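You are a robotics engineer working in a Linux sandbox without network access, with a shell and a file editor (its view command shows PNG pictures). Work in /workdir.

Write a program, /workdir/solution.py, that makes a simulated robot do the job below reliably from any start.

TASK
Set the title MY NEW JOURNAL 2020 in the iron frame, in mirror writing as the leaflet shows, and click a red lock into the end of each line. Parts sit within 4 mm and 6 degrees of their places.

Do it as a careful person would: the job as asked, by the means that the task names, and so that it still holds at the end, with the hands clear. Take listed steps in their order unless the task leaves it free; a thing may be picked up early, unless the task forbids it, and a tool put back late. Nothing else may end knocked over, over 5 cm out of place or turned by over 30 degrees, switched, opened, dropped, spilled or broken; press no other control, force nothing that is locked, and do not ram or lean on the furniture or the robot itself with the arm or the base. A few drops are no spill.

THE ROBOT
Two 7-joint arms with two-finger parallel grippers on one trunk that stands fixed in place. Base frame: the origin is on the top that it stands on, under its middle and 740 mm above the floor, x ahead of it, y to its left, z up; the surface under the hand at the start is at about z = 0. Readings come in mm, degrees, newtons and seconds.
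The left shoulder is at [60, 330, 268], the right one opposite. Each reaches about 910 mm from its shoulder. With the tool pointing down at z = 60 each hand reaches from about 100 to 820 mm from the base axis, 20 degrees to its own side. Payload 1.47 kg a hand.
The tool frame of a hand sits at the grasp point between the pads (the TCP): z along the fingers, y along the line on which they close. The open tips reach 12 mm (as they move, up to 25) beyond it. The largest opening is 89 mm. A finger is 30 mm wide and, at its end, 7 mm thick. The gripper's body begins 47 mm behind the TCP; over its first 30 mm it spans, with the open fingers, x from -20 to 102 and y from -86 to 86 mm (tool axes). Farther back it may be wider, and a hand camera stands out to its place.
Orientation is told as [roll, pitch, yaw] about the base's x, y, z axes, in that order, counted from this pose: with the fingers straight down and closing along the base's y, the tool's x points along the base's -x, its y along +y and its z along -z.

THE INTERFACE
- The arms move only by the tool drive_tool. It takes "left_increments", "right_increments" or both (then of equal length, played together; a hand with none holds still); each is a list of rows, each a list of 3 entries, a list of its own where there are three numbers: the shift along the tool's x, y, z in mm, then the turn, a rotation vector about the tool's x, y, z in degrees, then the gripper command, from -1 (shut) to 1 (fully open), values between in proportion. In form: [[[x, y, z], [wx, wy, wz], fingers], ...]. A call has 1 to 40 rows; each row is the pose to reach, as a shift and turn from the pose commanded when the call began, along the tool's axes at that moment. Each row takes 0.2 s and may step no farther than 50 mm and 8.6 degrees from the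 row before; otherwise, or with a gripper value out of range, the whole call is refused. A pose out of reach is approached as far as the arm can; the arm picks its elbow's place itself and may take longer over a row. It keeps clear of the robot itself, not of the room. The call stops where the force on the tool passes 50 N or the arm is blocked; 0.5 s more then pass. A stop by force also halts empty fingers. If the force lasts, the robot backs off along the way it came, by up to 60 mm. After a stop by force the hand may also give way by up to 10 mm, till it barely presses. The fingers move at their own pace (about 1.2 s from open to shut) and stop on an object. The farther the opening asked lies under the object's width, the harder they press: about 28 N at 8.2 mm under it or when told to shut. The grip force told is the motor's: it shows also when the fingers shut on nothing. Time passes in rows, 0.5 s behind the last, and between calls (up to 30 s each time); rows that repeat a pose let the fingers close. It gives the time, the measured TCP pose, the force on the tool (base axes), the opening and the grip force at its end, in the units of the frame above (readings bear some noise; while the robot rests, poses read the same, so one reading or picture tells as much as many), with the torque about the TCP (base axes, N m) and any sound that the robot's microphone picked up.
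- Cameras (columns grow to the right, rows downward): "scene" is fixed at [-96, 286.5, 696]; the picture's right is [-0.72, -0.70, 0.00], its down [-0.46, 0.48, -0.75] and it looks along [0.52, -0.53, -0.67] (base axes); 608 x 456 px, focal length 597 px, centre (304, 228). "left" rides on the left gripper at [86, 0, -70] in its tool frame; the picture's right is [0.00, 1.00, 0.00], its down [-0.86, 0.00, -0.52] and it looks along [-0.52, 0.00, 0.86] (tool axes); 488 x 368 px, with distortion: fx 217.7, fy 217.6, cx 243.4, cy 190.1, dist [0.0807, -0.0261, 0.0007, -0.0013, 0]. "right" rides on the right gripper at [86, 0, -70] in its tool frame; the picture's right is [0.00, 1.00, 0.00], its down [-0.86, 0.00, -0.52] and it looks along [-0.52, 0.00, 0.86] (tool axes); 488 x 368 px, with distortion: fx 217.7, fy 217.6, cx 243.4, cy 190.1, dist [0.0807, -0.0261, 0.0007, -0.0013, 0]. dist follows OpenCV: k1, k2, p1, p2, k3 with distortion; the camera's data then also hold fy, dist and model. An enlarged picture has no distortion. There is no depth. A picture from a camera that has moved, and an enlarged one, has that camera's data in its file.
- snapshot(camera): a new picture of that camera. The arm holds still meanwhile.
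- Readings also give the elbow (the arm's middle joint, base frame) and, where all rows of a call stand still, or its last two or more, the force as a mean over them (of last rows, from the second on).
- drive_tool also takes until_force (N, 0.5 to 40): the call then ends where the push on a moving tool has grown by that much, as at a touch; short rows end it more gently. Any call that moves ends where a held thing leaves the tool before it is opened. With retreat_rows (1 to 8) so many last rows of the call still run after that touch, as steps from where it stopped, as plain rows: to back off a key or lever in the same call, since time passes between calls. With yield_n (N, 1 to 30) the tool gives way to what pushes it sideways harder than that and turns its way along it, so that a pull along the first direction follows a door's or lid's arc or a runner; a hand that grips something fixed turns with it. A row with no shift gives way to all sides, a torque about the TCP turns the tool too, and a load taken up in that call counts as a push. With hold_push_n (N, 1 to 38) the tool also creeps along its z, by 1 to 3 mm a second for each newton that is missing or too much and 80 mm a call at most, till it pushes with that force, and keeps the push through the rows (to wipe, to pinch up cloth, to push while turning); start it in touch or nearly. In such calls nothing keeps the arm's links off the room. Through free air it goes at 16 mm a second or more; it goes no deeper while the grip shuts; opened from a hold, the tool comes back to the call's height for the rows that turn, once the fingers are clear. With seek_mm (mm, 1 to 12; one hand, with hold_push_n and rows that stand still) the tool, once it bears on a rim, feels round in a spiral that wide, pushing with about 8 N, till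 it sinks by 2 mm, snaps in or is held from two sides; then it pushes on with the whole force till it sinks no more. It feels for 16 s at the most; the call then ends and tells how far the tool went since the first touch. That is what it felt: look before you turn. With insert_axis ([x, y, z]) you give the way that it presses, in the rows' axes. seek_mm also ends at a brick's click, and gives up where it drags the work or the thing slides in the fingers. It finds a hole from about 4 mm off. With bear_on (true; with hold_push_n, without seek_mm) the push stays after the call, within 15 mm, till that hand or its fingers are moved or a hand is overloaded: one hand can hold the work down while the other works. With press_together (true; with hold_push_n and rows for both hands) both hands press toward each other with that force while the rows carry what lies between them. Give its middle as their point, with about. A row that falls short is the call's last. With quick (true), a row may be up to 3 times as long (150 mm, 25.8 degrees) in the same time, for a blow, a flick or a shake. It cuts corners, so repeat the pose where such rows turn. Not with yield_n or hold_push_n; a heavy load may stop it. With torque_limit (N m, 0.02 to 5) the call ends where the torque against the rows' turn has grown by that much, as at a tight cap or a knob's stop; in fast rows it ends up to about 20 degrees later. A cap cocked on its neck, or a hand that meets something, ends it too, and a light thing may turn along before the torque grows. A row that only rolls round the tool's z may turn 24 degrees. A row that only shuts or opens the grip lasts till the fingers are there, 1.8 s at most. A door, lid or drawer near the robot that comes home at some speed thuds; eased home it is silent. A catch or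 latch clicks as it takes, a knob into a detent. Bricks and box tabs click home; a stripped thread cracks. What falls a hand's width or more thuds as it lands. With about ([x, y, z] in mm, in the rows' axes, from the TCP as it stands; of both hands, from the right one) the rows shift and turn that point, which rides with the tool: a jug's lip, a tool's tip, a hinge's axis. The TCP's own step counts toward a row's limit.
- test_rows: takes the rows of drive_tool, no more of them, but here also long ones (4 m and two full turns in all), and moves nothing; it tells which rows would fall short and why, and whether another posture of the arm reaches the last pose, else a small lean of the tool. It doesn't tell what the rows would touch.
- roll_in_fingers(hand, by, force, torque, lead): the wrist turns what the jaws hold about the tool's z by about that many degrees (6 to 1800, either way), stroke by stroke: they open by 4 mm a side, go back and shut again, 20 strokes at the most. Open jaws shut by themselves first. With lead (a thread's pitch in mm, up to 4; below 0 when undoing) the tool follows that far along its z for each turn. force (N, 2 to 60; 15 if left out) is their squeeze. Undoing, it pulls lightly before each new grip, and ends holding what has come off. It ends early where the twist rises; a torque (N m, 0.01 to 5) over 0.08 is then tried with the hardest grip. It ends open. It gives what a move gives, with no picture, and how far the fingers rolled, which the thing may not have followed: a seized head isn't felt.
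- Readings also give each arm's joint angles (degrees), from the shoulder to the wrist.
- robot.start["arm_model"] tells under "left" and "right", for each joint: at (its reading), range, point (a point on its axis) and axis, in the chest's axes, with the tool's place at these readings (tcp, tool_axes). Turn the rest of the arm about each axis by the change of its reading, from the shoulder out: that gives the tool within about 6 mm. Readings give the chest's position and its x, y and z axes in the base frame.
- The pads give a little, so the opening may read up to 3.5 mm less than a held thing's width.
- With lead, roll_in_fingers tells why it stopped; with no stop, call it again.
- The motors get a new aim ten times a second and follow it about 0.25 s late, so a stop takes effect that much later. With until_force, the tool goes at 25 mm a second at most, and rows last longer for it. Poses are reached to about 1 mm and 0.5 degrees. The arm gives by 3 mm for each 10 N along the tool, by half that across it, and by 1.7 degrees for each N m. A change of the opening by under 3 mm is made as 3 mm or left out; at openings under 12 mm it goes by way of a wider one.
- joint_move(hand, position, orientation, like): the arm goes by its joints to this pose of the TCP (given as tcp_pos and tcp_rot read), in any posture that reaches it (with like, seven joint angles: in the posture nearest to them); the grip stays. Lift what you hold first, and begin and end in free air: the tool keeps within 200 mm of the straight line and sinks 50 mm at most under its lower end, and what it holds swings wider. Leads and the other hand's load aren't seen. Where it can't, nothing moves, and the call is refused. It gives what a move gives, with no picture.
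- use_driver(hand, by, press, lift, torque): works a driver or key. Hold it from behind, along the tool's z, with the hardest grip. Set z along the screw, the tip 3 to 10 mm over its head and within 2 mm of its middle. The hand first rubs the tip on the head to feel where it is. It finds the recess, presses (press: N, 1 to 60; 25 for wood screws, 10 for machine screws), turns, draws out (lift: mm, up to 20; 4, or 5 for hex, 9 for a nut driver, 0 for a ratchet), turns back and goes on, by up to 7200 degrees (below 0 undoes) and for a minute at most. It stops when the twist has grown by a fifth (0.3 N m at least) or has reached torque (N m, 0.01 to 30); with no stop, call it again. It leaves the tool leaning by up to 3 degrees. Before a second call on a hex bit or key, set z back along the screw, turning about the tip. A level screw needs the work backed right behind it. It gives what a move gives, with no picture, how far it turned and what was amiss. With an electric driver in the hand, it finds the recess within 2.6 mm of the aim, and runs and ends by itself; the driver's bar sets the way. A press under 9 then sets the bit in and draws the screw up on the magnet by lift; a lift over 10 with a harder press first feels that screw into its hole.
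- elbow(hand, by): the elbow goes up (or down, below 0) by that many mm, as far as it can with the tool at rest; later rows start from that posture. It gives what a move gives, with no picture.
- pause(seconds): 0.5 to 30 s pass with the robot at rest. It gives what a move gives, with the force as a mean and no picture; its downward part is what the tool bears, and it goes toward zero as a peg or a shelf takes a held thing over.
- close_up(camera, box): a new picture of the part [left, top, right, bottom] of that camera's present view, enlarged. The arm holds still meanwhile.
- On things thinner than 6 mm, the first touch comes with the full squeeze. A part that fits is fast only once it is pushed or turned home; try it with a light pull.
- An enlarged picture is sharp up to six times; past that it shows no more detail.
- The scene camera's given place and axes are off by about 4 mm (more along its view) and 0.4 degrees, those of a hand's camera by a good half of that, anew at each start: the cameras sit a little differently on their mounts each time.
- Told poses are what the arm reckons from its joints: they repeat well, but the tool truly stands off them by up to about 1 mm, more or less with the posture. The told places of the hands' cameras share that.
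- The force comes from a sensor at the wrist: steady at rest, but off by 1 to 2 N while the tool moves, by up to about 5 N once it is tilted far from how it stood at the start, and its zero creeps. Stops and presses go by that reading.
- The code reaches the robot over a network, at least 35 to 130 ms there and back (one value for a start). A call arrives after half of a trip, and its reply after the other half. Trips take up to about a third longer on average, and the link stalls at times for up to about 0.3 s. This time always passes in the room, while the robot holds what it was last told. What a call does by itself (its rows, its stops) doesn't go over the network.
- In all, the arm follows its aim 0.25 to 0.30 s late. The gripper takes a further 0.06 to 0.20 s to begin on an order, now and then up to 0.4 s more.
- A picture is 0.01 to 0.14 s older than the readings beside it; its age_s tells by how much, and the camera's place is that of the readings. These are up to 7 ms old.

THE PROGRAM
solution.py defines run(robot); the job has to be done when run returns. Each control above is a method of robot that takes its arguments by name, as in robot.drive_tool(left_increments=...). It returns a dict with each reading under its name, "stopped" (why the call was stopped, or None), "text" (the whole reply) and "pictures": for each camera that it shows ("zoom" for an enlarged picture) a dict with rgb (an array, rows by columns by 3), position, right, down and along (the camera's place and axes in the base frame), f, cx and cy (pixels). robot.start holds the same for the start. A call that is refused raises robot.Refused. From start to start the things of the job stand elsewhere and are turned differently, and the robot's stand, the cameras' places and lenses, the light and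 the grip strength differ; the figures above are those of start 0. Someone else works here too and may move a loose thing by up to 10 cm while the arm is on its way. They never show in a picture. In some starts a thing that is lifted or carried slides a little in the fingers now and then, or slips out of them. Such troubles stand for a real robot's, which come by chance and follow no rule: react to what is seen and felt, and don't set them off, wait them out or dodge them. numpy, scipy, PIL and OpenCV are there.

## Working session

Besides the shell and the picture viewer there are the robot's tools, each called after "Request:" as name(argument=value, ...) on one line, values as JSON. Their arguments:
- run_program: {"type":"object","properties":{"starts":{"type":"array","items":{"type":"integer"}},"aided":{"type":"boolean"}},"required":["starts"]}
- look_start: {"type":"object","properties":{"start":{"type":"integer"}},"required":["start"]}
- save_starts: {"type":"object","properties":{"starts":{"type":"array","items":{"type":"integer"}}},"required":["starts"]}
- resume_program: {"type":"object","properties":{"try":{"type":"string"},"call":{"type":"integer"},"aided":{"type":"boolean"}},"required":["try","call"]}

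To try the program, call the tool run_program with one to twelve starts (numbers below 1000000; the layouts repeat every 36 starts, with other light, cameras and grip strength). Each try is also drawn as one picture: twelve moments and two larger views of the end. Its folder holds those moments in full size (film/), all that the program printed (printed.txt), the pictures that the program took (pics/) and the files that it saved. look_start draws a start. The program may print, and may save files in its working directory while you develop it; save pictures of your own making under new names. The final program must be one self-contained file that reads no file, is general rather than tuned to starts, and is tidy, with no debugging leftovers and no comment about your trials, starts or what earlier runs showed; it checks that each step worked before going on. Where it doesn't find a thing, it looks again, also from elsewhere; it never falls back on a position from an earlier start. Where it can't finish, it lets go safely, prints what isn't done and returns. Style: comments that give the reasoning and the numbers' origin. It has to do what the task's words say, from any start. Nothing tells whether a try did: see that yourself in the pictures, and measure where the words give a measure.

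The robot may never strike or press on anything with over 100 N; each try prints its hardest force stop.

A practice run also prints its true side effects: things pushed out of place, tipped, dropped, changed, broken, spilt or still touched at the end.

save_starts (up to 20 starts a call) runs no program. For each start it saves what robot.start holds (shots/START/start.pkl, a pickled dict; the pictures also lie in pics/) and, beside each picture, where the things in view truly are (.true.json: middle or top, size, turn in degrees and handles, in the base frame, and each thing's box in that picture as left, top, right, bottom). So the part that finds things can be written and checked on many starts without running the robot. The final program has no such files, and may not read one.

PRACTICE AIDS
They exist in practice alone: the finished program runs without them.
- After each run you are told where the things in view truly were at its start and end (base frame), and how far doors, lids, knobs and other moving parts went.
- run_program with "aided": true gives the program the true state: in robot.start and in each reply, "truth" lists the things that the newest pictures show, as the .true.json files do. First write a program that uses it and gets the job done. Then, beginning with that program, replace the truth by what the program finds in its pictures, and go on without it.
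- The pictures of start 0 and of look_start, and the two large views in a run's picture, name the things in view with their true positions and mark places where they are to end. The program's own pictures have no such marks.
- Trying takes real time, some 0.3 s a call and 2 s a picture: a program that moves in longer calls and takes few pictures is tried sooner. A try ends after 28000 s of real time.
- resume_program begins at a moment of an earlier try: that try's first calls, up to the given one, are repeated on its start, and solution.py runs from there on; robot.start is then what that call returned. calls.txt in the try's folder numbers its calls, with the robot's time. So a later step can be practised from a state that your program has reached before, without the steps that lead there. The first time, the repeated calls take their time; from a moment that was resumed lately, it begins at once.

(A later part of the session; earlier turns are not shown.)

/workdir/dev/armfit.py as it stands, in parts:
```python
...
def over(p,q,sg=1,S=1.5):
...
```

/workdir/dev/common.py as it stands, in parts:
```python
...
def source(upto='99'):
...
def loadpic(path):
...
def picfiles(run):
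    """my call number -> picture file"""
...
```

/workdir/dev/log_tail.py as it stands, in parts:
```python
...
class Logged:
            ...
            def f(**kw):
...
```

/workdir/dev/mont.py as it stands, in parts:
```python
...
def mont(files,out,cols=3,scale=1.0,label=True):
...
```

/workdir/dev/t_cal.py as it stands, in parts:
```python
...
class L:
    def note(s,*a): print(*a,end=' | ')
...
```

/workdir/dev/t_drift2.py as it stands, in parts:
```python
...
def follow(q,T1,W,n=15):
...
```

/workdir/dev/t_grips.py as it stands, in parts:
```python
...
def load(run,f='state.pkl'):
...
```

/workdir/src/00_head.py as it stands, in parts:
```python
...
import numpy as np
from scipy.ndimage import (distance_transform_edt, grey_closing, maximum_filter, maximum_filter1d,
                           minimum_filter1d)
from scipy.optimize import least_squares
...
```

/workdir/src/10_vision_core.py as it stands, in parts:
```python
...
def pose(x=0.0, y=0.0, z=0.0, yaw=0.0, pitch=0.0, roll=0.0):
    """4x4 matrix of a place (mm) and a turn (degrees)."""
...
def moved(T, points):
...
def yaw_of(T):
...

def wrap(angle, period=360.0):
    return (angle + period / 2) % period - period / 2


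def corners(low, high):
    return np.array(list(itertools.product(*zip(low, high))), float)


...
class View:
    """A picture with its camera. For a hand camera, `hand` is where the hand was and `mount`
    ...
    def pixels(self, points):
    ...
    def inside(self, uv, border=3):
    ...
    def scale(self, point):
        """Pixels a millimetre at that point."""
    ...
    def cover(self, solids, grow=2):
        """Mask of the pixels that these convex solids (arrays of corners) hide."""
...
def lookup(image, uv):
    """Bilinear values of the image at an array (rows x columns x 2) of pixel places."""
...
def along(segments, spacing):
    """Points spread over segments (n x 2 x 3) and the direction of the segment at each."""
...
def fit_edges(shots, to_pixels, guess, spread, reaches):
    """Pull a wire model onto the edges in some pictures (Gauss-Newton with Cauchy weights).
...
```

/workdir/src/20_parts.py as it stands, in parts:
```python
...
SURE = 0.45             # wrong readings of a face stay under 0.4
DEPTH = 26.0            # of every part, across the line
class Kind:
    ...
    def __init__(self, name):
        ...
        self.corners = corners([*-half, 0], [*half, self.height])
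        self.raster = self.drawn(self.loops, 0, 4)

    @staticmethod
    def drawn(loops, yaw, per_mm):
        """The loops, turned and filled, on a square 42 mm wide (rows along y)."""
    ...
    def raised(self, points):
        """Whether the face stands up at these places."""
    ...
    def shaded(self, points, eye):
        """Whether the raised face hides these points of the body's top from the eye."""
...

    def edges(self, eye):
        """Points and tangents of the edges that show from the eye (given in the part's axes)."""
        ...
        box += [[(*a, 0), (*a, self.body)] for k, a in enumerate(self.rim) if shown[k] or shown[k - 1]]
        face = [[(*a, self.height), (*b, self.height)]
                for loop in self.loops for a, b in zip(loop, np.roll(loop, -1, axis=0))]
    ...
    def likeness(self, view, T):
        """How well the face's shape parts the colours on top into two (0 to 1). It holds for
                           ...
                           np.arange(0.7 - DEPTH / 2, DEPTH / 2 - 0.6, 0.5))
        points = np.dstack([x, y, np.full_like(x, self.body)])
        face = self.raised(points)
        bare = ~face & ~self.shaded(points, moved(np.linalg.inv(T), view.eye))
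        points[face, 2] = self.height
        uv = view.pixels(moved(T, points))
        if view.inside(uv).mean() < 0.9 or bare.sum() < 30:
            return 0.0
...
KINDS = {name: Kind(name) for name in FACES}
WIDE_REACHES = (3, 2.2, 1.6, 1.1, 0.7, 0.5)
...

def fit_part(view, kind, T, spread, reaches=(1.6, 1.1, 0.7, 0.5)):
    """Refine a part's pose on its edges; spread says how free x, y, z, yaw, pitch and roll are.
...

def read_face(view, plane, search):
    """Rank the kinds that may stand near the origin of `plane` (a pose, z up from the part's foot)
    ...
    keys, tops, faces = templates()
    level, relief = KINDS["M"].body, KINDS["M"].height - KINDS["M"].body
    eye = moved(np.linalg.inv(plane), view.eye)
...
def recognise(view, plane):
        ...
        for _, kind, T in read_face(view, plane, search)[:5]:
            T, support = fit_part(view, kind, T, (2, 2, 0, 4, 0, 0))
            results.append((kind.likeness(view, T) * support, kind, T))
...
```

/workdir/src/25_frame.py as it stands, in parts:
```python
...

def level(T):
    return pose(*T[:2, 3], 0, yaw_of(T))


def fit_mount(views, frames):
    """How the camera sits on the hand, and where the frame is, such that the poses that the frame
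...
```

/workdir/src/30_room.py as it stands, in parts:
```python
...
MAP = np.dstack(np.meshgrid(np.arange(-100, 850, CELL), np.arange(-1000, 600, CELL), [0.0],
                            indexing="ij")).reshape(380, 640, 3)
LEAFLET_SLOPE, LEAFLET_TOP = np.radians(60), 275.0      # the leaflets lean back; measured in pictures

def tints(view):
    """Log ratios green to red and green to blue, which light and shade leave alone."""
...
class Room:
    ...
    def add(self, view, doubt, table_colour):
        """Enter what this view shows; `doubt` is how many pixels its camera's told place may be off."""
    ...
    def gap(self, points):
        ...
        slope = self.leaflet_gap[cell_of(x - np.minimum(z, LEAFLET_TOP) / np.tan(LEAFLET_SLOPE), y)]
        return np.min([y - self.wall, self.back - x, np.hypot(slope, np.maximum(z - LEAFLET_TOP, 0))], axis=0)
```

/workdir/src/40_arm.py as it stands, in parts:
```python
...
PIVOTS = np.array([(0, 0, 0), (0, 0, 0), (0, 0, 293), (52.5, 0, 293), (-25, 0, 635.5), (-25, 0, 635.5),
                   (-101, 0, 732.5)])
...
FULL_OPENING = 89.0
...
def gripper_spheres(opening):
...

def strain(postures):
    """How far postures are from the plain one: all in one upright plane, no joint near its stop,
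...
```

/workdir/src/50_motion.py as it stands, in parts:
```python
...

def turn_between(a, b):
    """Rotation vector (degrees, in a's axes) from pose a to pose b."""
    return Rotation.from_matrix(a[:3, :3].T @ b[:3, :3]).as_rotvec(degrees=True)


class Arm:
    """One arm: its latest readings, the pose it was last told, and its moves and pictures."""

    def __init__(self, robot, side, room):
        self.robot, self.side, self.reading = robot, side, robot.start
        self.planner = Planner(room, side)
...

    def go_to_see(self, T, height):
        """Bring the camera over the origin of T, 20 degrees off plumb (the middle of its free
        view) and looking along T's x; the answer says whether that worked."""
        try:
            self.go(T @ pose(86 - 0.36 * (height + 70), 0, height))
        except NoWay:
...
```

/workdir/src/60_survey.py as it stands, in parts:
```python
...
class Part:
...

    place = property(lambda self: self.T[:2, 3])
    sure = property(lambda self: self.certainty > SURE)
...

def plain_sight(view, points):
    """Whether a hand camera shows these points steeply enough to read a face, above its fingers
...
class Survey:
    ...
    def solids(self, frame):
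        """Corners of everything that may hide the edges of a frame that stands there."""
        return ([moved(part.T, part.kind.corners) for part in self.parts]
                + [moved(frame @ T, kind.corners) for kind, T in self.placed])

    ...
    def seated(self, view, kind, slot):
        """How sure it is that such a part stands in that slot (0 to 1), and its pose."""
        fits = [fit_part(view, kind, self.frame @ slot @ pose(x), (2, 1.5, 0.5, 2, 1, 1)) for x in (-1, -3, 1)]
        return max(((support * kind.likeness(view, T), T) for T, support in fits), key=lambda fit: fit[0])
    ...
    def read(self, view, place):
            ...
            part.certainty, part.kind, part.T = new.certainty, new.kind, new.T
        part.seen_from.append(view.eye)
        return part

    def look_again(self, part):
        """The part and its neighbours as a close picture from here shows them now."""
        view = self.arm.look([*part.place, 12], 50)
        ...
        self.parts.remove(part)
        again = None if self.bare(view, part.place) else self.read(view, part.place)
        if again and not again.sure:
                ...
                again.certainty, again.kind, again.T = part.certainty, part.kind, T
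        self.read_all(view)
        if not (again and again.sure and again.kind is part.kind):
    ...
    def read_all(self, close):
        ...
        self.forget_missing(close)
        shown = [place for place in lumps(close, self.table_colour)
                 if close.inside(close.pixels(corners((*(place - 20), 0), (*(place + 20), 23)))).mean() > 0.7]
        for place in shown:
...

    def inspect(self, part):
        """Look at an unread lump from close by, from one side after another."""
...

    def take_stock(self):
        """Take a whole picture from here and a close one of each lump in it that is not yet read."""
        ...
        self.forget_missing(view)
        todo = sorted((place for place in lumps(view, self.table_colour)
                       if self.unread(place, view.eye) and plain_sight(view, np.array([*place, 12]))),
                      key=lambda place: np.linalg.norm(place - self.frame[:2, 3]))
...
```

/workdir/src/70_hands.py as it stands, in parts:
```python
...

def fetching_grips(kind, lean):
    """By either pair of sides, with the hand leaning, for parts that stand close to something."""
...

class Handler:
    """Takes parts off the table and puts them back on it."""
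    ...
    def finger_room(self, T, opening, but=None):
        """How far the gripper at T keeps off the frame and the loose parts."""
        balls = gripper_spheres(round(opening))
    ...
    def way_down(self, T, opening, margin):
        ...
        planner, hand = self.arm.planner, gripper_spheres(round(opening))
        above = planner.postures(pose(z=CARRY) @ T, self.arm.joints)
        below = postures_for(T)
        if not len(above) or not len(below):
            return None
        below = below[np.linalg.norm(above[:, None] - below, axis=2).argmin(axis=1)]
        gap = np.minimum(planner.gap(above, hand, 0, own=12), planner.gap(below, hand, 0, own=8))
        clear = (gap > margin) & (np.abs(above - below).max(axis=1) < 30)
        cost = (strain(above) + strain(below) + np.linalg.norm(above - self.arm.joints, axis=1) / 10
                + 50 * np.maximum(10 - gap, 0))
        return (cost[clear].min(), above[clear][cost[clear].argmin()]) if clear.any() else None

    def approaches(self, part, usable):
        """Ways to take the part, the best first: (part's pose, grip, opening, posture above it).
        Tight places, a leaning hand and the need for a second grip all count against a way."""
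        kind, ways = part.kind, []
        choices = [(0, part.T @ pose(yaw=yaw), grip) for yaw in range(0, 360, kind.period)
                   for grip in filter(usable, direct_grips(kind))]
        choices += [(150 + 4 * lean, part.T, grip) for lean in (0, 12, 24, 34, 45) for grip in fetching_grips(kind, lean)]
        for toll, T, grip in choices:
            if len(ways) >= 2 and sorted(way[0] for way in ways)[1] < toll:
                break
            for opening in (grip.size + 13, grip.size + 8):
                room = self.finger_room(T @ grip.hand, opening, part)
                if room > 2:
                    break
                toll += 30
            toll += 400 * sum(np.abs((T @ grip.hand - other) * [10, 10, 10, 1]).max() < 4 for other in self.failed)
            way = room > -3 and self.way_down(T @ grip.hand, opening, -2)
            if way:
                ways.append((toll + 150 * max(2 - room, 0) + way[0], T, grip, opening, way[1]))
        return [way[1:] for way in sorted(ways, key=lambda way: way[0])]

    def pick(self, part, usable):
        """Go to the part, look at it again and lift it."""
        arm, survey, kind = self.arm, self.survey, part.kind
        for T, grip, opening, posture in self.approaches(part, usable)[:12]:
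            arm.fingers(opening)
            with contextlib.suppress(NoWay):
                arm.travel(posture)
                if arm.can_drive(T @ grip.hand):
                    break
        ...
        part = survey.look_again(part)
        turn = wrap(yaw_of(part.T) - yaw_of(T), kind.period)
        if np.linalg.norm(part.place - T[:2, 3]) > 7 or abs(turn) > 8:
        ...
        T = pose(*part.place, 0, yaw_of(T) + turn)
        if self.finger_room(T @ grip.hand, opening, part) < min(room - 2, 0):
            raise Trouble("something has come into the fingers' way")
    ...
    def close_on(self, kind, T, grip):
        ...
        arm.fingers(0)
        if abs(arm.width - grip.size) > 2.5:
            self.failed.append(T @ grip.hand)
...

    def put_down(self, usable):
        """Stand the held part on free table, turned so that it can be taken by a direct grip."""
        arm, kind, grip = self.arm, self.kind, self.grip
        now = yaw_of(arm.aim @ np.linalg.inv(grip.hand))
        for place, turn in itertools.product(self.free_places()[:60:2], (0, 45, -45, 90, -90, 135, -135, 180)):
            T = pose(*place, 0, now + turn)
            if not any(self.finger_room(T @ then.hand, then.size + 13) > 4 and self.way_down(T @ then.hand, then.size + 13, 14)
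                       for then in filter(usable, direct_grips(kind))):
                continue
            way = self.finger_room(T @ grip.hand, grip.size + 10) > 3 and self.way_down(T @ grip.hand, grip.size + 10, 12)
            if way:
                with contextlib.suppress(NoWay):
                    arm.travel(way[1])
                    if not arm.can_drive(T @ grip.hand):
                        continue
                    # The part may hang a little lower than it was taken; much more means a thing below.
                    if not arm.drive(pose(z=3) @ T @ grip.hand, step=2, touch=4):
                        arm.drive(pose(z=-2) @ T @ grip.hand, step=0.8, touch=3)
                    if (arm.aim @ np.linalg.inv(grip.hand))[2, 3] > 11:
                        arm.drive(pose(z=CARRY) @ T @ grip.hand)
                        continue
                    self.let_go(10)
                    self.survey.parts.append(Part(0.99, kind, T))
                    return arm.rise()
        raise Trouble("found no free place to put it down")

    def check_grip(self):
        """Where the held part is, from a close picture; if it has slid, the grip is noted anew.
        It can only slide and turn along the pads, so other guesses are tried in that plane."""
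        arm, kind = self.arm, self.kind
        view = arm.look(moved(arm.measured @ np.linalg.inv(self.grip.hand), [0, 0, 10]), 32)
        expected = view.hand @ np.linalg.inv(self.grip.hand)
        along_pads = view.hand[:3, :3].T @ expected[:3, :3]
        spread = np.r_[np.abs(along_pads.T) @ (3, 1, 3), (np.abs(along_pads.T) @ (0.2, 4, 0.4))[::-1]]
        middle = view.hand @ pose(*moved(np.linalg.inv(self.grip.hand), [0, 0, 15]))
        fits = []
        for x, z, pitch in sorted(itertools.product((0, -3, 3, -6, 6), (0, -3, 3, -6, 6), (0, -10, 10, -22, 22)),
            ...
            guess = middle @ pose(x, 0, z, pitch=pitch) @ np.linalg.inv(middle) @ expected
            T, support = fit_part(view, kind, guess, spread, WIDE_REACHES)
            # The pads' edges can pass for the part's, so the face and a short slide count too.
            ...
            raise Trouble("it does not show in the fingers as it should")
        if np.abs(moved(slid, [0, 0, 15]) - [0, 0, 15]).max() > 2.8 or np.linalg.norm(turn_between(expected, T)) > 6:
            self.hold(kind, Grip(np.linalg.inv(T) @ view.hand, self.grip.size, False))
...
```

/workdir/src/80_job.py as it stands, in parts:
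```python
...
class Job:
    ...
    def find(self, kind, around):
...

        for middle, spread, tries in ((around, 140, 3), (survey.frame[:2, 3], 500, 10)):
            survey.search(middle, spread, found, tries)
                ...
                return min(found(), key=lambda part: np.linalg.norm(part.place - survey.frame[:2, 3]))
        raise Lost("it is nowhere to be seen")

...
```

```bash
cd /workdir; cat > dev/t_tint.py <<'E'
import sys; sys.path.insert(0,'/workdir/dev')
from common import *
exec(source('80'))
np.set_printoptions(suppress=True,precision=2,linewidth=200)
ims=[]
for run in ['019_start3','019_start4','019_start11','019_start12','019_start13','017_start2','017_start7','017_start8','017_start9']:
    try: st=pickle.load(open(f'runs/{run}/end.pkl','rb'))
    except Exception as e: print(run,e); continue
    P=picfiles('runs/'+run); f=P[max(P)]; v=View(loadpic(f),st['mount']); F=st['frame']; t=tints(v)-st['tint']
    def at(p): 
        uv=v.pixels(moved(F,p))[None]; x=lookup(t,uv)[0]; return np.r_[np.percentile(x[:,0],[10,50,90]),np.percentile(x[:,1],[10,50,90])]
    wood=[(x,y,17) for x in range(-75,76,5) for y in (-23.5,23.5)]+[(x,y,17) for x in (-70,70) for y in range(-58,-36,3)]
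    blk=[moved(T,(x*(KINDS[n].width/2-2),y*12,20)) for n,T in st['placed'] if n!='#' for x in(-1,0,1) for y in(-1,1)]
    lock=[moved(T,(x,y,18)) for n,T in st['placed'] if n=='#' for x in(-5,0,5) for y in(-10,-3,3,10)] or blk
    print(run,'wood',at(wood),'block',at(blk),'lock',at(lock)); ims.append(cv2.imread(f))
mont(ims[:8],'v/a.png',4,1)
E
python3 dev/t_tint.py
```

```text
019_start3 wood [-0.39 -0.38 -0.35  0.08  0.1   0.13] block [-0.36 -0.29 -0.28  0.18  0.21  0.25] lock [-1.04 -1.01 -0.99 -0.    0.02  0.04]
019_start4 wood [-0.39 -0.38 -0.36  0.08  0.12  0.14] block [-0.36 -0.28 -0.26  0.17  0.2   0.24] lock [-1.05 -1.04 -1.01  0.02  0.03  0.04]
019_start11 wood [-0.38 -0.37 -0.35  0.08  0.11  0.12] block [-0.34 -0.28 -0.26  0.17  0.21  0.25] lock [-1.01 -1.   -0.98  0.01  0.02  0.03]
019_start12 wood [-0.4  -0.38 -0.36  0.09  0.12  0.14] block [-0.35 -0.28 -0.26  0.16  0.2   0.24] lock [-1.04 -1.03 -0.99  0.02  0.03  0.04]
019_start13 wood [-0.38 -0.36 -0.34  0.07  0.11  0.13] block [-0.34 -0.28 -0.26  0.18  0.21  0.25] lock [-1.02 -1.   -0.98  0.02  0.03  0.03]
017_start2 wood [-0.39 -0.37 -0.34  0.07  0.1   0.13] block [-0.31 -0.28 -0.27  0.18  0.21  0.25] lock [-1.02 -1.   -0.96  0.    0.02  0.03]
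017_start7 wood [-0.39 -0.37 -0.36  0.07  0.1   0.12] block [-0.37 -0.29 -0.27  0.18  0.21  0.24] lock [-1.02 -1.01 -0.99  0.    0.02  0.02]
017_start8 wood [-0.38 -0.36 -0.34  0.07  0.09  0.12] block [-0.34 -0.29 -0.27  0.17  0.2   0.24] lock [-1.01 -0.99 -0.95  0.    0.01  0.02]
017_start9 wood [-0.37 -0.36 -0.34  0.07  0.1   0.13] block [-0.33 -0.28 -0.26  0.18  0.21  0.25] lock [-1.01 -0.99 -0.95  0.01  0.02  0.03]
```

View /workdir/v/a.png

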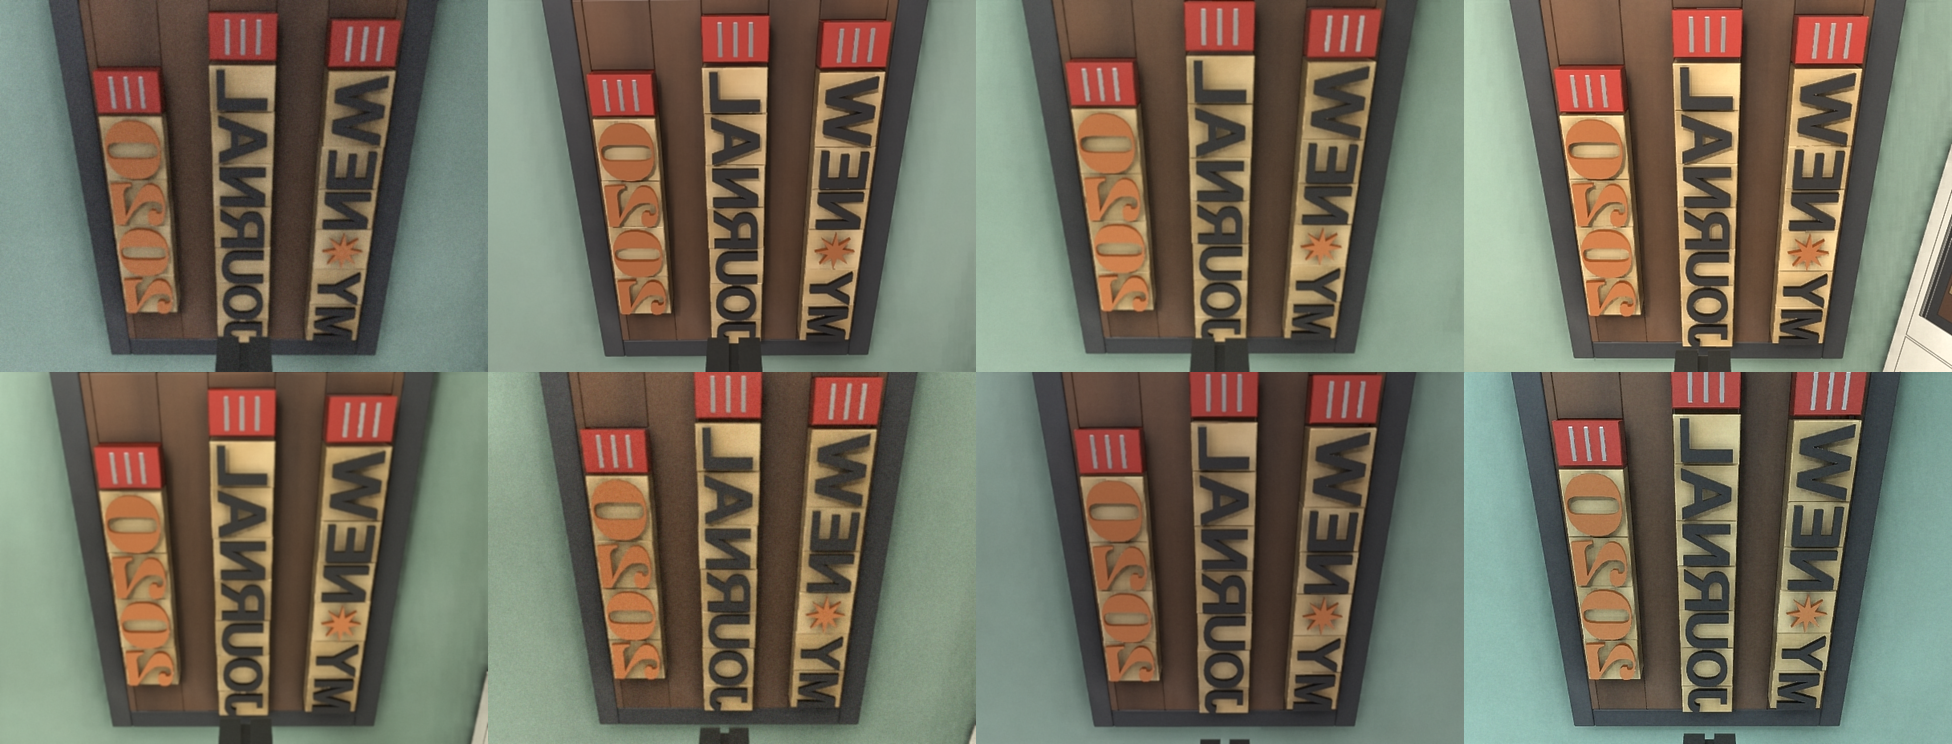

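```bash
cd /workdir; cp -r src dev/src_v019; python3 - <<'E'
import re
def sub(f,a,b,n=1):
    s=open('src/'+f).read(); assert s.count(a)>=1,(f,a); assert n!=1 or s.count(a)==1,(f,a,s.count(a)); open('src/'+f,'w').write(s.replace(a,b))
def between(f,a,b,new):
    s=open('src/'+f).read(); i=s.index(a); j=s.index(b,i) if b else len(s); open('src/'+f,'w').write(s[:i]+new+s[j:])

sub('00_head.py','''from scipy.ndimage import (distance_transform_edt, grey_closing, maximum_filter, maximum_filter1d,
                           minimum_filter1d)''','''from scipy.ndimage import (distance_transform_edt, gaussian_filter, grey_closing, maximum_filter,
                           maximum_filter1d, minimum_filter1d)''')
# geometry
between('50_motion.py','def turn_between','class Arm:','')
sub('10_vision_core.py','def corners(low, high):','''def turn_between(a, b):
    """Rotation vector (degrees, in a's axes) from pose a to pose b."""
    return Rotation.from_matrix(a[:3, :3].T @ b[:3, :3]).as_rotvec(degrees=True)


def angle_between(a, b):
    return np.linalg.norm(turn_between(a, b))


def corners(low, high):''')
# parts
sub('20_parts.py','''        self.raster = self.drawn(self.loops, 0, 4)
''','''        self.size, self.middle = np.array([self.width, DEPTH, self.height]), pose(z=self.height / 2)
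        self.raster = self.drawn(self.loops, 0, 4)
        # The six ways in which it can lie, with its middle over the origin: upright first, face down last.
        self.rests = [pose(z=np.abs(turn[2, :3]) @ self.size / 2) @ turn @ np.linalg.inv(self.middle)
                      for turn in (pose(), pose(pitch=90), pose(roll=90), pose(pitch=-90), pose(roll=-90),
                                   pose(roll=180))]
''')
between('20_parts.py','    def edges(self, eye):','        face = [[(*a, self.height)','''    def faces(self, eye):
        """Whether the eye stands 20 degrees or more above the plane of the face."""
        return eye[2] - self.body > 0.34 * np.linalg.norm(eye)

    def edges(self, eye, with_face):
        """Points and tangents of the edges that show from the eye (given in the part's axes)."""
        bounds, box = np.array([[*self.rim[0], 0], [*self.rim[2], self.body]]), []
        shown = (eye - bounds) * [[-1], [1]] > 0.05 * np.linalg.norm(eye)       # each of the six sides
        for (u, v), i, j in itertools.product(((0, 1), (1, 2), (2, 0)), (0, 1), (0, 1)):
            if shown[i, u] or shown[j, v]:
                box.append(bounds.copy())
                box[-1][:, [u, v]] = bounds[i, u], bounds[j, v]
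        if not (with_face and self.faces(eye)):
            return along(box, 1.0)
''')
sub('20_parts.py','''        points = np.dstack([x, y, np.full_like(x, self.body)])
        face = self.raised(points)
        bare = ~face & ~self.shaded(points, moved(np.linalg.inv(T), view.eye))
''','''        points, eye = np.dstack([x, y, np.full_like(x, self.body)]), moved(np.linalg.inv(T), view.eye)
        face = self.raised(points)
        bare = ~face & ~self.shaded(points, eye)
''')
sub('20_parts.py','if view.inside(uv).mean() < 0.9 or bare.sum() < 30:','if not self.faces(eye) or view.inside(uv).mean() < 0.9 or bare.sum() < 30:')
between('20_parts.py','def fit_part(','def read_face','''def fit_part(views, kind, T, spread, reaches=WIDE_REACHES[2:], axes=None, with_face=True):
    """Refine a part's pose on its edges; spread says how free x, y, z, yaw, pitch and roll are, in
    the given axes or else its own. Also gives the share of the edges that were found."""
    axes = T if axes is None else axes
    within = np.linalg.inv(axes) @ T
    shots = [(view, *kind.edges(moved(np.linalg.inv(T), view.eye), with_face), view.scale(T[:3, 3]))
             for view in views]
    params, support = fit_edges(shots, lambda p, v, q: v.pixels(moved(axes @ pose(*p) @ within, q)),
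                                np.zeros(6), np.maximum(spread, 1e-3), reaches)
    return axes @ pose(*params) @ within, support


def refit_part(view, kind, T):
    """The same for a part that may have shifted on its support by up to 5 mm."""
    return max((fit_part([view], kind, pose(x, y) @ T, (3, 3, 0, 4, 0, 0), WIDE_REACHES, pose(*T[:3, 3]))
                for x, y in ((0, 0), (3, 0), (-3, 0), (0, 3), (0, -3))), key=lambda fit: fit[1])


def fit_fallen(views, kind, middle):
    """The pose of a part that lies any way up about this point, and the share of its edges found.
    Its plain box is fitted first, level and then aslant; then the face is tried on every side."""
    body, boxes = pose(z=kind.body / 2), []
    for slants in ([(0, 0)], [(28, 0), (-28, 0), (0, 28), (0, -28)]):
        for rest, yaw, slant in itertools.product(kind.rests[:3], range(0, 180, 18), slants):
            T = pose(*middle, yaw, *slant) @ pose(*-moved(rest, body[:3, 3])) @ rest
            boxes.append(fit_part(views[:5], kind, T, (4, 4, 4, 10, 8, 8), (4.5, 3, 2, 1.2, 0.8), T @ body, False))
        boxes.sort(key=lambda fit: -fit[1])
        if boxes[0][1] > 0.7:
            break
    fits = []
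    for (box, _), turn in itertools.product(boxes[:2], Rotation.create_group("O").as_matrix()):
        axes = box @ body
        axes[:3, :3] = axes[:3, :3] @ turn
        T, support = fit_part(views, kind, axes @ np.linalg.inv(body), (2, 2, 2, 3, 3, 3), WIDE_REACHES[1:], axes)
        fits.append((support + max(kind.likeness(view, T) for view in views), T, support))
    _, T, support = max(fits, key=lambda fit: fit[0])
    LOG.note("fallen", round(boxes[0][1], 2), len(boxes), [(round(f[0], 2), round(f[2], 2)) for f in sorted(fits, key=lambda f: -f[0])[:6]], np.round(middle), (T @ kind.middle)[:3, 3].round(1), T[2, :3].round(2))
    # Within the fit's own error of lying flat on the table, it does.
    lying = T @ np.linalg.inv(rest_of(kind, T))
    if abs(lying[2, 3]) < 2.5 and lying[2, 2] > np.cos(np.radians(6)):
        T = level(lying) @ rest_of(kind, T)
    return T, support


def rest_of(kind, T):
    """That one of the six ways to lie which is nearest to the pose T."""
    return max(kind.rests, key=lambda rest: rest[2, :3] @ T[2, :3])


''')
sub('20_parts.py','T, support = fit_part(view, kind, T, (2, 2, 0, 4, 0, 0))','T, support = fit_part([view], kind, T, (2, 2, 0, 4, 0, 0))')
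between('25_frame.py','def level(T):','def fit_mount','')
sub('10_vision_core.py','def wrap(angle','''def level(T):
    return pose(*T[:2, 3], 0, yaw_of(T))


def wrap(angle''')
sub('20_parts.py','''    level, relief = KINDS["M"].body''','''    top, relief = KINDS["M"].body''')
s=open('src/20_parts.py').read(); i=s.index('def read_face'); s=s[:i]+re.sub(r'\blevel\b(?![(])','top',s[i:]); open('src/20_parts.py','w').write(s)

# room
sub('30_room.py','''        return np.min([y - self.wall, self.back - x,''','''        return np.min([y - self.wall + WALL_SLOT, self.back - x + WALL_SLOT,
                      ''')
sub('30_room.py','''LEAFLET_SLOPE, LEAFLET_TOP =''','''WALL_SLOT = 10.0            # the walls stand 14 mm off the table's edges, by touch
LEAFLET_SLOPE, LEAFLET_TOP =''')
# arm
sub('40_arm.py','def strain(postures):','''def follow(postures, shift, steps=5):
    """The postures (steps + 1 x n x 7) that the arm goes through when the hand shifts straight by
    this much. The robot turns its joints as little as it can, and so does this."""
    way, start = [postures], link_poses(postures)[6]
    for share in np.arange(1, steps + 1) / steps:
        *links, hand = link_poses(way[-1])
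        axes = np.stack([T[:, :3, 2 - k % 2] for k, T in enumerate(links)] + [-hand[:, :3, 2]], axis=1)
        pivots = np.stack([T[:, :3] @ [*pivot, 1] for T, pivot in zip(links, PIVOTS)] + [hand[:, :3, 3]], axis=1)
        jacobian = np.dstack([np.cross(axes, hand[:, None, :3, 3] - pivots), axes]).transpose(0, 2, 1)
        turn = Rotation.from_matrix(start[:, :3, :3] @ hand[:, :3, :3].transpose(0, 2, 1)).as_rotvec()
        miss = np.c_[start[:, :3, 3] + share * np.asarray(shift) - hand[:, :3, 3], turn]
        way.append(way[-1] + np.degrees(np.linalg.pinv(jacobian) @ miss[..., None])[..., 0])
    return np.array(way)


def strain(postures):''')
sub('50_motion.py','''    def go_to_see(self, T, height):
        """Bring the camera over the origin of T, 20 degrees off plumb (the middle of its free
        view) and looking along T's x; the answer says whether that worked."""
        try:
            self.go(T @ pose(86 - 0.36 * (height + 70), 0, height))''','''    def go_to_see(self, T, height, slant=20):
        """Bring the camera over the origin of T, looking along T's x and so many degrees off plumb
        (20 is the middle of its free view); the answer says whether that worked."""
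        try:
            self.go(T @ pose(86 - np.tan(np.radians(slant)) * (height + 70), 0, height))''')

# survey
between('60_survey.py','    place = property(','def plain_sight','''    place = property(lambda self: (self.T @ self.kind.middle)[:2, 3])
    sure = property(lambda self: self.certainty > SURE)
    standing = property(lambda self: np.allclose(self.T[2], [0, 0, 1, 0]))      # upright on the table

    def box(self):
        return self.T @ self.kind.middle, self.kind.size / 2 if self.sure else (16, 16, 16)


def lumps(view, table_colour, known):
    """Middles of the lumps of a block's size that are much warmer in colour than the table, apart
    from what the known solids cover."""
    offset, uv = tints(view) - table_colour, view.pixels(MAP + [0, 0, 12])
    warm = lookup(np.float32((offset[..., 1] - offset[..., 0] > 0.4) & (view.cover(known) == 0)), uv) * view.inside(uv)
    warm = cv2.morphologyEx(np.float32(warm), cv2.MORPH_CLOSE, np.ones((5, 5)))       # over a black letter
    score = cv2.GaussianBlur(warm, (0, 0), 3) - cv2.GaussianBlur(warm, (0, 0), 9)
    return MAP[(score == maximum_filter(score, 13)) & (score > 0.2)][:, :2]


def stray_middle(views, table_colour, known, place, reach):
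    """The point within `reach` of the place, at any height, that shows the most of a part's colour
    in all these views, apart from the known solids; None if there is no such lump."""
    grid = np.stack(np.meshgrid(*(np.arange(c - reach, c + reach, 2.0) for c in place), np.arange(1, 60, 2.0)), -1)
    votes, shown = np.zeros(grid.shape[:3]), np.zeros(grid.shape[:3])
    for view in views:
        # Against the table's tint, blocks have (-0.28, 0.21), the frame's wood (-0.38, 0.1), locks (-1, 0).
        red, yellow = cv2.split(tints(view) - table_colour)
        width = int(5 * view.scale([*place, 12])) | 1
        coloured = cv2.morphologyEx(np.uint8((red < -0.15) & (yellow > 0.16) | (red < -0.6)), cv2.MORPH_CLOSE,
                                    np.ones((width, width)))
        uv = view.pixels(grid.reshape(-1, *grid.shape[2:]))
        free = (view.inside(uv) & (lookup(view.cover(known, width // 3), uv) == 0)).reshape(shown.shape)
        votes += free * lookup(coloured, uv).reshape(shown.shape)
        shown += free
    score = gaussian_filter((votes / (shown + 0.7)) ** 3, 3, mode="constant")
    LOG.note("stray", round(score.max(), 2), grid.reshape(-1, 3)[score.argmax()].round())
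    return grid.reshape(-1, 3)[score.argmax()] if score.max() > 0.1 else None


''')
sub('60_survey.py','''        """Corners of everything that may hide the edges of a frame that stands there."""
        return ([moved(part.T, part.kind.corners) for part in self.parts]
''','''        """Corners of all the known parts, with the frame standing there."""
        return ([moved(part.T, part.kind.corners) for part in self.parts if part.sure]
''')
sub('60_survey.py','fits = [fit_part(view, kind, self.frame','fits = [fit_part([view], kind, self.frame')
sub('60_survey.py','''        part.seen_from.append(view.eye)
        return part
''','''        part.seen_from.append(view.eye)
        if part.sure:       # an unread lump this near was the part itself, seen aslant
            self.parts = [other for other in self.parts if other.sure or np.linalg.norm(other.place - part.place) > 30]
        return part
''')
between('60_survey.py','        again = None if self.bare(view, part.place)','        self.read_all(view)','''        again = self.read(view, part.place) if part.standing and not self.bare(view, part.place) else None
        if not (again and again.sure):
            # Glare may hide the face, or it lies aside. Most of its edges in place say that it is the same.
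            T, support = refit_part(view, part.kind, part.T)
            LOG.note("refit", round(support, 2))
            if support > (0.68 if part.standing else 0.5):
                self.parts = [other for other in self.parts if other is not again]
                self.parts.append(again := Part(part.certainty, part.kind, T))
''')
sub('60_survey.py','shown = [place for place in lumps(close, self.table_colour)\n','shown = [place for place in lumps(close, self.table_colour, self.solids(self.frame))\n')
sub('60_survey.py','todo = sorted((place for place in lumps(view, self.table_colour)\n','todo = sorted((place for place in lumps(view, self.table_colour, self.solids(self.frame))\n')
between('60_survey.py','    def inspect(self, part):','    def take_stock','''    def circle(self, place, height, radius):
        """Close pictures of the place from all round, slanted so that sides show as well as tops.
        They are taken between the open fingers."""
        self.arm.fingers(FULL_OPENING if radius > 60 else 60)
        views = []
        for yaw in (180, 90, 0, 270, 225, 135, 45, 315):
            if len(views) < 4 + 2 * (yaw % 90 > 0) and any(
                    self.arm.go_to_see(pose(*place, 0, yaw), height, slant) for slant in (42, 25)):
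                views.append(self.arm.look([*place, 12], radius))
                self.room.add(views[-1], 3, self.table_colour)
        return views

    def inspect(self, place, kind):
        """Make out the unread thing at this place: any part that stands upright on the table, or one
        of this kind however it lies."""
        views = self.circle(place, 100, 50)
        if len(views) < 2:
            return
        self.parts = [part for part in self.parts if part.sure or np.linalg.norm(part.place - place) > 17]
        middle = stray_middle(views, self.table_colour, self.solids(self.frame), place, 30)
        if middle is None:
            return
        if self.on_table(middle[:2]) and any(self.read(view, middle[:2]).sure for view in views):
            if self.near(middle[:2], 9):
                return
        T, support = fit_fallen(views, kind, middle)
        if support > 0.5:
            self.parts = [part for part in self.parts if part.sure or np.linalg.norm(part.place - middle[:2]) > 30]
            self.parts.append(Part(1.0, kind, T))

    def inspect_frame(self, kind):
        """Look for a part of this kind that has fallen on the frame, or close by it."""
        place = self.frame[:2, 3]
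        middle = stray_middle(self.circle(place, 190, 135), self.table_colour, self.solids(self.frame), place, 126)
        if middle is not None:
            self.inspect(middle[:2], kind)

''')

# hands
between('70_hands.py','def fetching_grips','class Handler','''def fetching_grips(kind, rest):
    """Grips for a part that lies this way up and cannot be taken directly, each with its lean: by
    either pair of sides, and leaning to get at it close to something or to turn it over."""
    extent, grips = np.abs(rest[:3, :3]) @ kind.size, []
    for yaw, side, lean in itertools.product((0, 90, 180, 270), (1, -1), (0, 12, 24, 35, 45, 55)):
        size, length = extent[:2] if yaw % 180 else extent[1::-1]
        dip, rise = FINGER_HALF * np.sin(np.radians(lean)), FINGER_HALF * np.cos(np.radians(lean))
        # Where the middle of the tips goes: the fingers may take it nearer to one end, or higher up,
        # as long as they cover a good corner of it.
        if lean:
            spots = [(0, 5 + dip), (length / 2 - 7, 5 + dip)] if lean < 55 else []
        else:
            spots = [(slide, tips) for slide in (0, 9)[side < 0:] for tips in (5, extent[2] - 10)]
        # Taken at 35 degrees and set down at 55, or the reverse, it makes a quarter turn; the camera
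        # can be below only at 35. The tips' corners then clear the table by 2 mm both times.
        if rest[2, 2] < 1 and lean == (55 if side > 0 else 35):
            spots.append((2 + rise - length / 2, 2 + dip))
        grips += [(lean, Grip(np.linalg.inv(rest) @ pose(yaw=yaw) @ pose(side * slide, 0, tips, pitch=side * lean)
                              @ pose(z=TIP), size, False)) for slide, tips in spots]
    return grips


def over_table(T, opening):
    """How high the lowest point of the gripper at T is."""
    balls = gripper_spheres(round(opening))
    return np.min(moved(T, balls[:, :3])[:, 2] - balls[:, 3])


def best_rest(kind, grip):
    """The most upright way in which a part held like this can be laid down."""
    return next((rest for rest in kind.rests if over_table(rest @ grip.hand, grip.size + 10) > 0),
                max(kind.rests, key=lambda rest: (rest @ grip.hand)[2, 2]))


''')
sub('70_hands.py','''        """How far the gripper at T keeps off the frame and the loose parts."""''','''        """How far the gripper at T keeps off the frame and the parts."""''')
between('70_hands.py','        above = planner.postures(','    def pick(','''        above = planner.postures(pose(z=CARRY) @ T, self.arm.joints)
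        if len(above):
            above = above[planner.gap(above, hand, 0, own=12) > margin]
        if not len(above):
            return None
        way = follow(above, [0, 0, -CARRY])
        gap = planner.gap(np.vstack(way[[0, 3, 5]]), hand, 0, own=8).reshape(3, -1).min(axis=0)
        # Joints that turn much for so short a way are near a singular posture, where the elbow swings.
        clear = ((gap > margin) & (np.abs(way[-1] - above).max(axis=1) < 25)
                 & np.all((way[-1] > JOINT_RANGE[0] + 3) & (way[-1] < JOINT_RANGE[1] - 3), axis=1))
        cost = (strain(above) + strain(way[-1]) + np.linalg.norm(above - self.arm.joints, axis=1) / 10
                + 50 * np.maximum(10 - gap, 0))
        return (cost[clear].min(), above[clear][cost[clear].argmin()]) if clear.any() else None

    def grips_for(self, kind, T, usable):
        """The grips for a part at T, each with a toll for the steps that it leaves to be done, the
        least first: (toll, grip)."""
        rest = rest_of(kind, T)
        grips = [(0, grip) for grip in direct_grips(kind) if rest[2, 2] == 1 and usable(grip)]
        grips += [(150 + 4 * lean + 700 * round(1 - best_rest(kind, grip)[2, 2]), grip)
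                  for lean, grip in fetching_grips(kind, rest)]
        return sorted(grips, key=lambda entry: entry[0])

    def approaches(self, part, usable):
        """Ways to take the part, the best first: (part's pose, grip, opening, posture above it).
        Tight places, a leaning hand and the need for a second grip all count against a way."""
        kind, ways = part.kind, []
        choices = [(toll, part.T @ pose(yaw=yaw), grip) for toll, grip in self.grips_for(kind, part.T, usable)
                   for yaw in range(0, 360, kind.period if grip.direct else 360)]
        for toll, T, grip in choices:
            if len(ways) >= 3 and sorted(way[0] for way in ways)[2] < toll:
                break
            toll += 400 * sum(np.abs((T @ grip.hand - other) * [10, 10, 10, 1]).max() < 4 for other in self.failed)
            for opening in (grip.size + 13, grip.size + 7):
                room = self.finger_room(T @ grip.hand, opening, part)
                way = room > -3 and over_table(T @ grip.hand, opening) > 0 and self.way_down(T @ grip.hand, opening, -2)
                if way:
                    ways.append((toll + 150 * max(2 - room, 0) + way[0], T, grip, opening, way[1]))
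                    if room > 2 and way[0] < 200:
                        break
                toll += 60
        return [way[1:] for way in sorted(ways, key=lambda way: way[0])]

''')
between('70_hands.py','        turn = wrap(yaw_of(part.T)','        if self.finger_room(T @ grip.hand, opening, part) < min','''        planned, T = T, min((part.T @ pose(yaw=yaw) for yaw in range(0, 360, kind.period)),
                            key=functools.partial(angle_between, T))
        if np.linalg.norm((T - planned)[:3, 3]) > 7 or angle_between(T, planned) > 8:
            raise Trouble("it has been moved")
''')
sub('70_hands.py','        if abs(arm.width - grip.size) > 2.5:','        if not -4.5 < arm.width - grip.size < 2.5:       # the pads may miss the relief, which is 3.2 mm high')
between('70_hands.py','    def put_down(self, usable):','    def check_grip','''    def put_down(self, usable):
        """Lay the held part on free table, as upright as the grip lets it, and turned so that the
        best of the next grips can take it."""
        arm, kind, grip = self.arm, self.kind, self.grip
        rest = best_rest(kind, grip)
        onward = self.grips_for(kind, rest, usable)
        onward = [then for toll, then in onward if toll < onward[0][0] + 100]
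        now = yaw_of(arm.aim) - yaw_of(rest @ grip.hand)
        for place, turn in itertools.product(self.free_places()[:60:2], (0, 45, -45, 90, -90, 135, -135, 180)):
            T = pose(*place, 0, now + turn) @ rest
            hand = T @ grip.hand
            way = self.finger_room(hand, grip.size + 10) > 3 and self.way_down(hand, grip.size + 10, 12)
            if not way or way[0] > 400 or not any(self.finger_room(T @ then.hand, then.size + 13) > 4
                                                  and self.way_down(T @ then.hand, then.size + 13, 14) for then in onward):
                continue
            with contextlib.suppress(NoWay):
                arm.travel(way[1])
                if not arm.can_drive(hand):
                    continue
                # The part may hang a little lower than it was taken; much more means a thing below.
                if not arm.drive(pose(z=3) @ hand, step=2, touch=4):
                    arm.drive(pose(z=-2) @ hand, step=0.8, touch=3)
                if arm.aim[2, 3] - hand[2, 3] > 11:
                    arm.drive(pose(z=CARRY) @ hand)
                    continue
                self.let_go(10)
                self.survey.parts.append(Part(0.99, kind, T))
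                return arm.rise()
        raise Trouble("found no free place to put it down")

''')
between('70_hands.py','        along_pads = view.hand','        fits = []','''        middle = view.hand @ pose(*moved(np.linalg.inv(self.grip.hand), [0, 0, 15]))
''')
sub('70_hands.py','T, support = fit_part(view, kind, guess, spread, WIDE_REACHES)','T, support = fit_part([view], kind, guess, (3, 1, 3, 0.4, 4, 0.2), WIDE_REACHES, middle)')
sub('70_hands.py','np.linalg.norm(turn_between(expected, T)) > 6','angle_between(expected, T) > 6')
# job
between('80_job.py','        for middle, spread, tries in ((around','        raise Lost("it is nowhere','''        for middle, spread, tries in ((around, 140, 3), (survey.frame[:2, 3], 500, 8)) * 2:
            survey.search(middle, spread, found, tries)
            for part in sorted(survey.parts, key=lambda part: np.linalg.norm(part.place - middle)):
                if not found() and not part.sure and np.linalg.norm(part.place - middle) < 1.3 * spread:
                    survey.inspect(part.place, kind)
            if not found():
                survey.inspect_frame(kind)
            if found():     # one that has fallen comes first, since it may be in the way
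                return min(found(), key=lambda part: (part.standing, np.linalg.norm(part.place - survey.frame[:2, 3])))
''')
E
cat > dev/t_tight.py <<'E'
import sys; sys.path.insert(0,'/workdir/dev')
from t_grips import *
for run,name in [('019_start14','U'),('019_start16','0'),('019_start15','L')]:
    J=load('runs/'+run,'end.pkl'); H=J.handler; S=J.survey
    kind,slot=[s for s in slots() if s[0].name==name][0]
    def usable(grip): return H.way_down(S.frame@slot@grip.hand,DEPTH+6,5) is not None
    home=H.way_down(S.frame@slot@direct_grips(kind)[0].hand,32,5) or H.way_down(S.frame@slot@direct_grips(kind)[1].hand,32,5); J.arm.reading['right_joint angles']=home[1]
    S.parts=[p for p in S.parts if p.sure or min(np.linalg.norm(p.place-o.place) for o in S.parts if o.sure)>30]
    for p in [p for p in S.parts if p.sure and p.kind is kind]:
        t=time.time(); W=H.approaches(p,usable); print(run,name,p.place,len(W),'%.1fs'%(time.time()-t))
        for T,g,op,q in W[:5]:
            r=J.arm.planner.route(home[1],q,gripper_spheres(round(op))); lean=np.degrees(np.arccos(g.hand[2,2]))
            print('   ','D' if g.direct else 'F%.0f'%lean,'op+%.0f'%(op-g.size),q,'s%.0f g%.0f %.0f f%.0f r%s'%(strain(q),J.arm.planner.gap(q,gripper_spheres(round(op)),0)[0],J.arm.planner.gap(follow(q[None],[0,0,-44])[-1],gripper_spheres(round(op)),0)[0],H.finger_room(T@g.hand,op,p),r and len(r)))
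E
cat dev/build.py; python3 dev/t_tight.py
```

```text
import sys; sys.path.insert(0,'/workdir/dev')
from common import source
# build.py            -> the plain program;  build.py a.py b.py -> with these development tails
src=source().rstrip()+'\n'
import re
src=re.sub(r'\n{4,}','\n\n\n',src)
for f in sys.argv[1:]: src+='\n\n'+open('/workdir/dev/'+f).read()
compile(src,'solution.py','exec'); open('/workdir/solution.py','w').write(src); print(src.count('\n'),'lines')
019_start14 U [ 504. -350.] 12 2.7s
    F12 op+13 [  -6.   11.   -2.  130.   18.   43. -116.] s10 g4 4 f108 r2
    F12 op+7 [  -6.   11.   -2.  130.   18.   43. -116.] s10 g4 4 f111 r3
    F12 op+13 [ -6.  11.  -2. 130.  18.  43.  64.] s10 g1 1 f108 r2
    F12 op+7 [  -6.   11.   -2.  130.   18.   43. -116.] s10 g1 1 f110 r2
    F12 op+7 [ -6.  11.  -2. 130.  18.  43.  64.] s10 g1 1 f110 r3
019_start16 0 [ 605. -537.] 0 1.7s
019_start15 L [  90. -440.] 52 1.5s
    F35 op+13 [-60. -20.  -2. 165.  -7.  70.  -5.] s5 g36 21 f5 r1
    F35 op+13 [-62. -21.   0. 166.  -6.  70.  -6.] s3 g30 15 f5 r1
    F24 op+13 [-66. -37.   2. 174.  -4.  66. -10.] s45 g35 18 f28 r1
    F45 op+13 [-115.  -16.   -1.  167.   18.   73.   13.] s10 g20 7 f32 r2
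    F45 op+13 [-118.  -16.    2.  166.   19.   73.   12.] s10 g20 8 f32 r2
```

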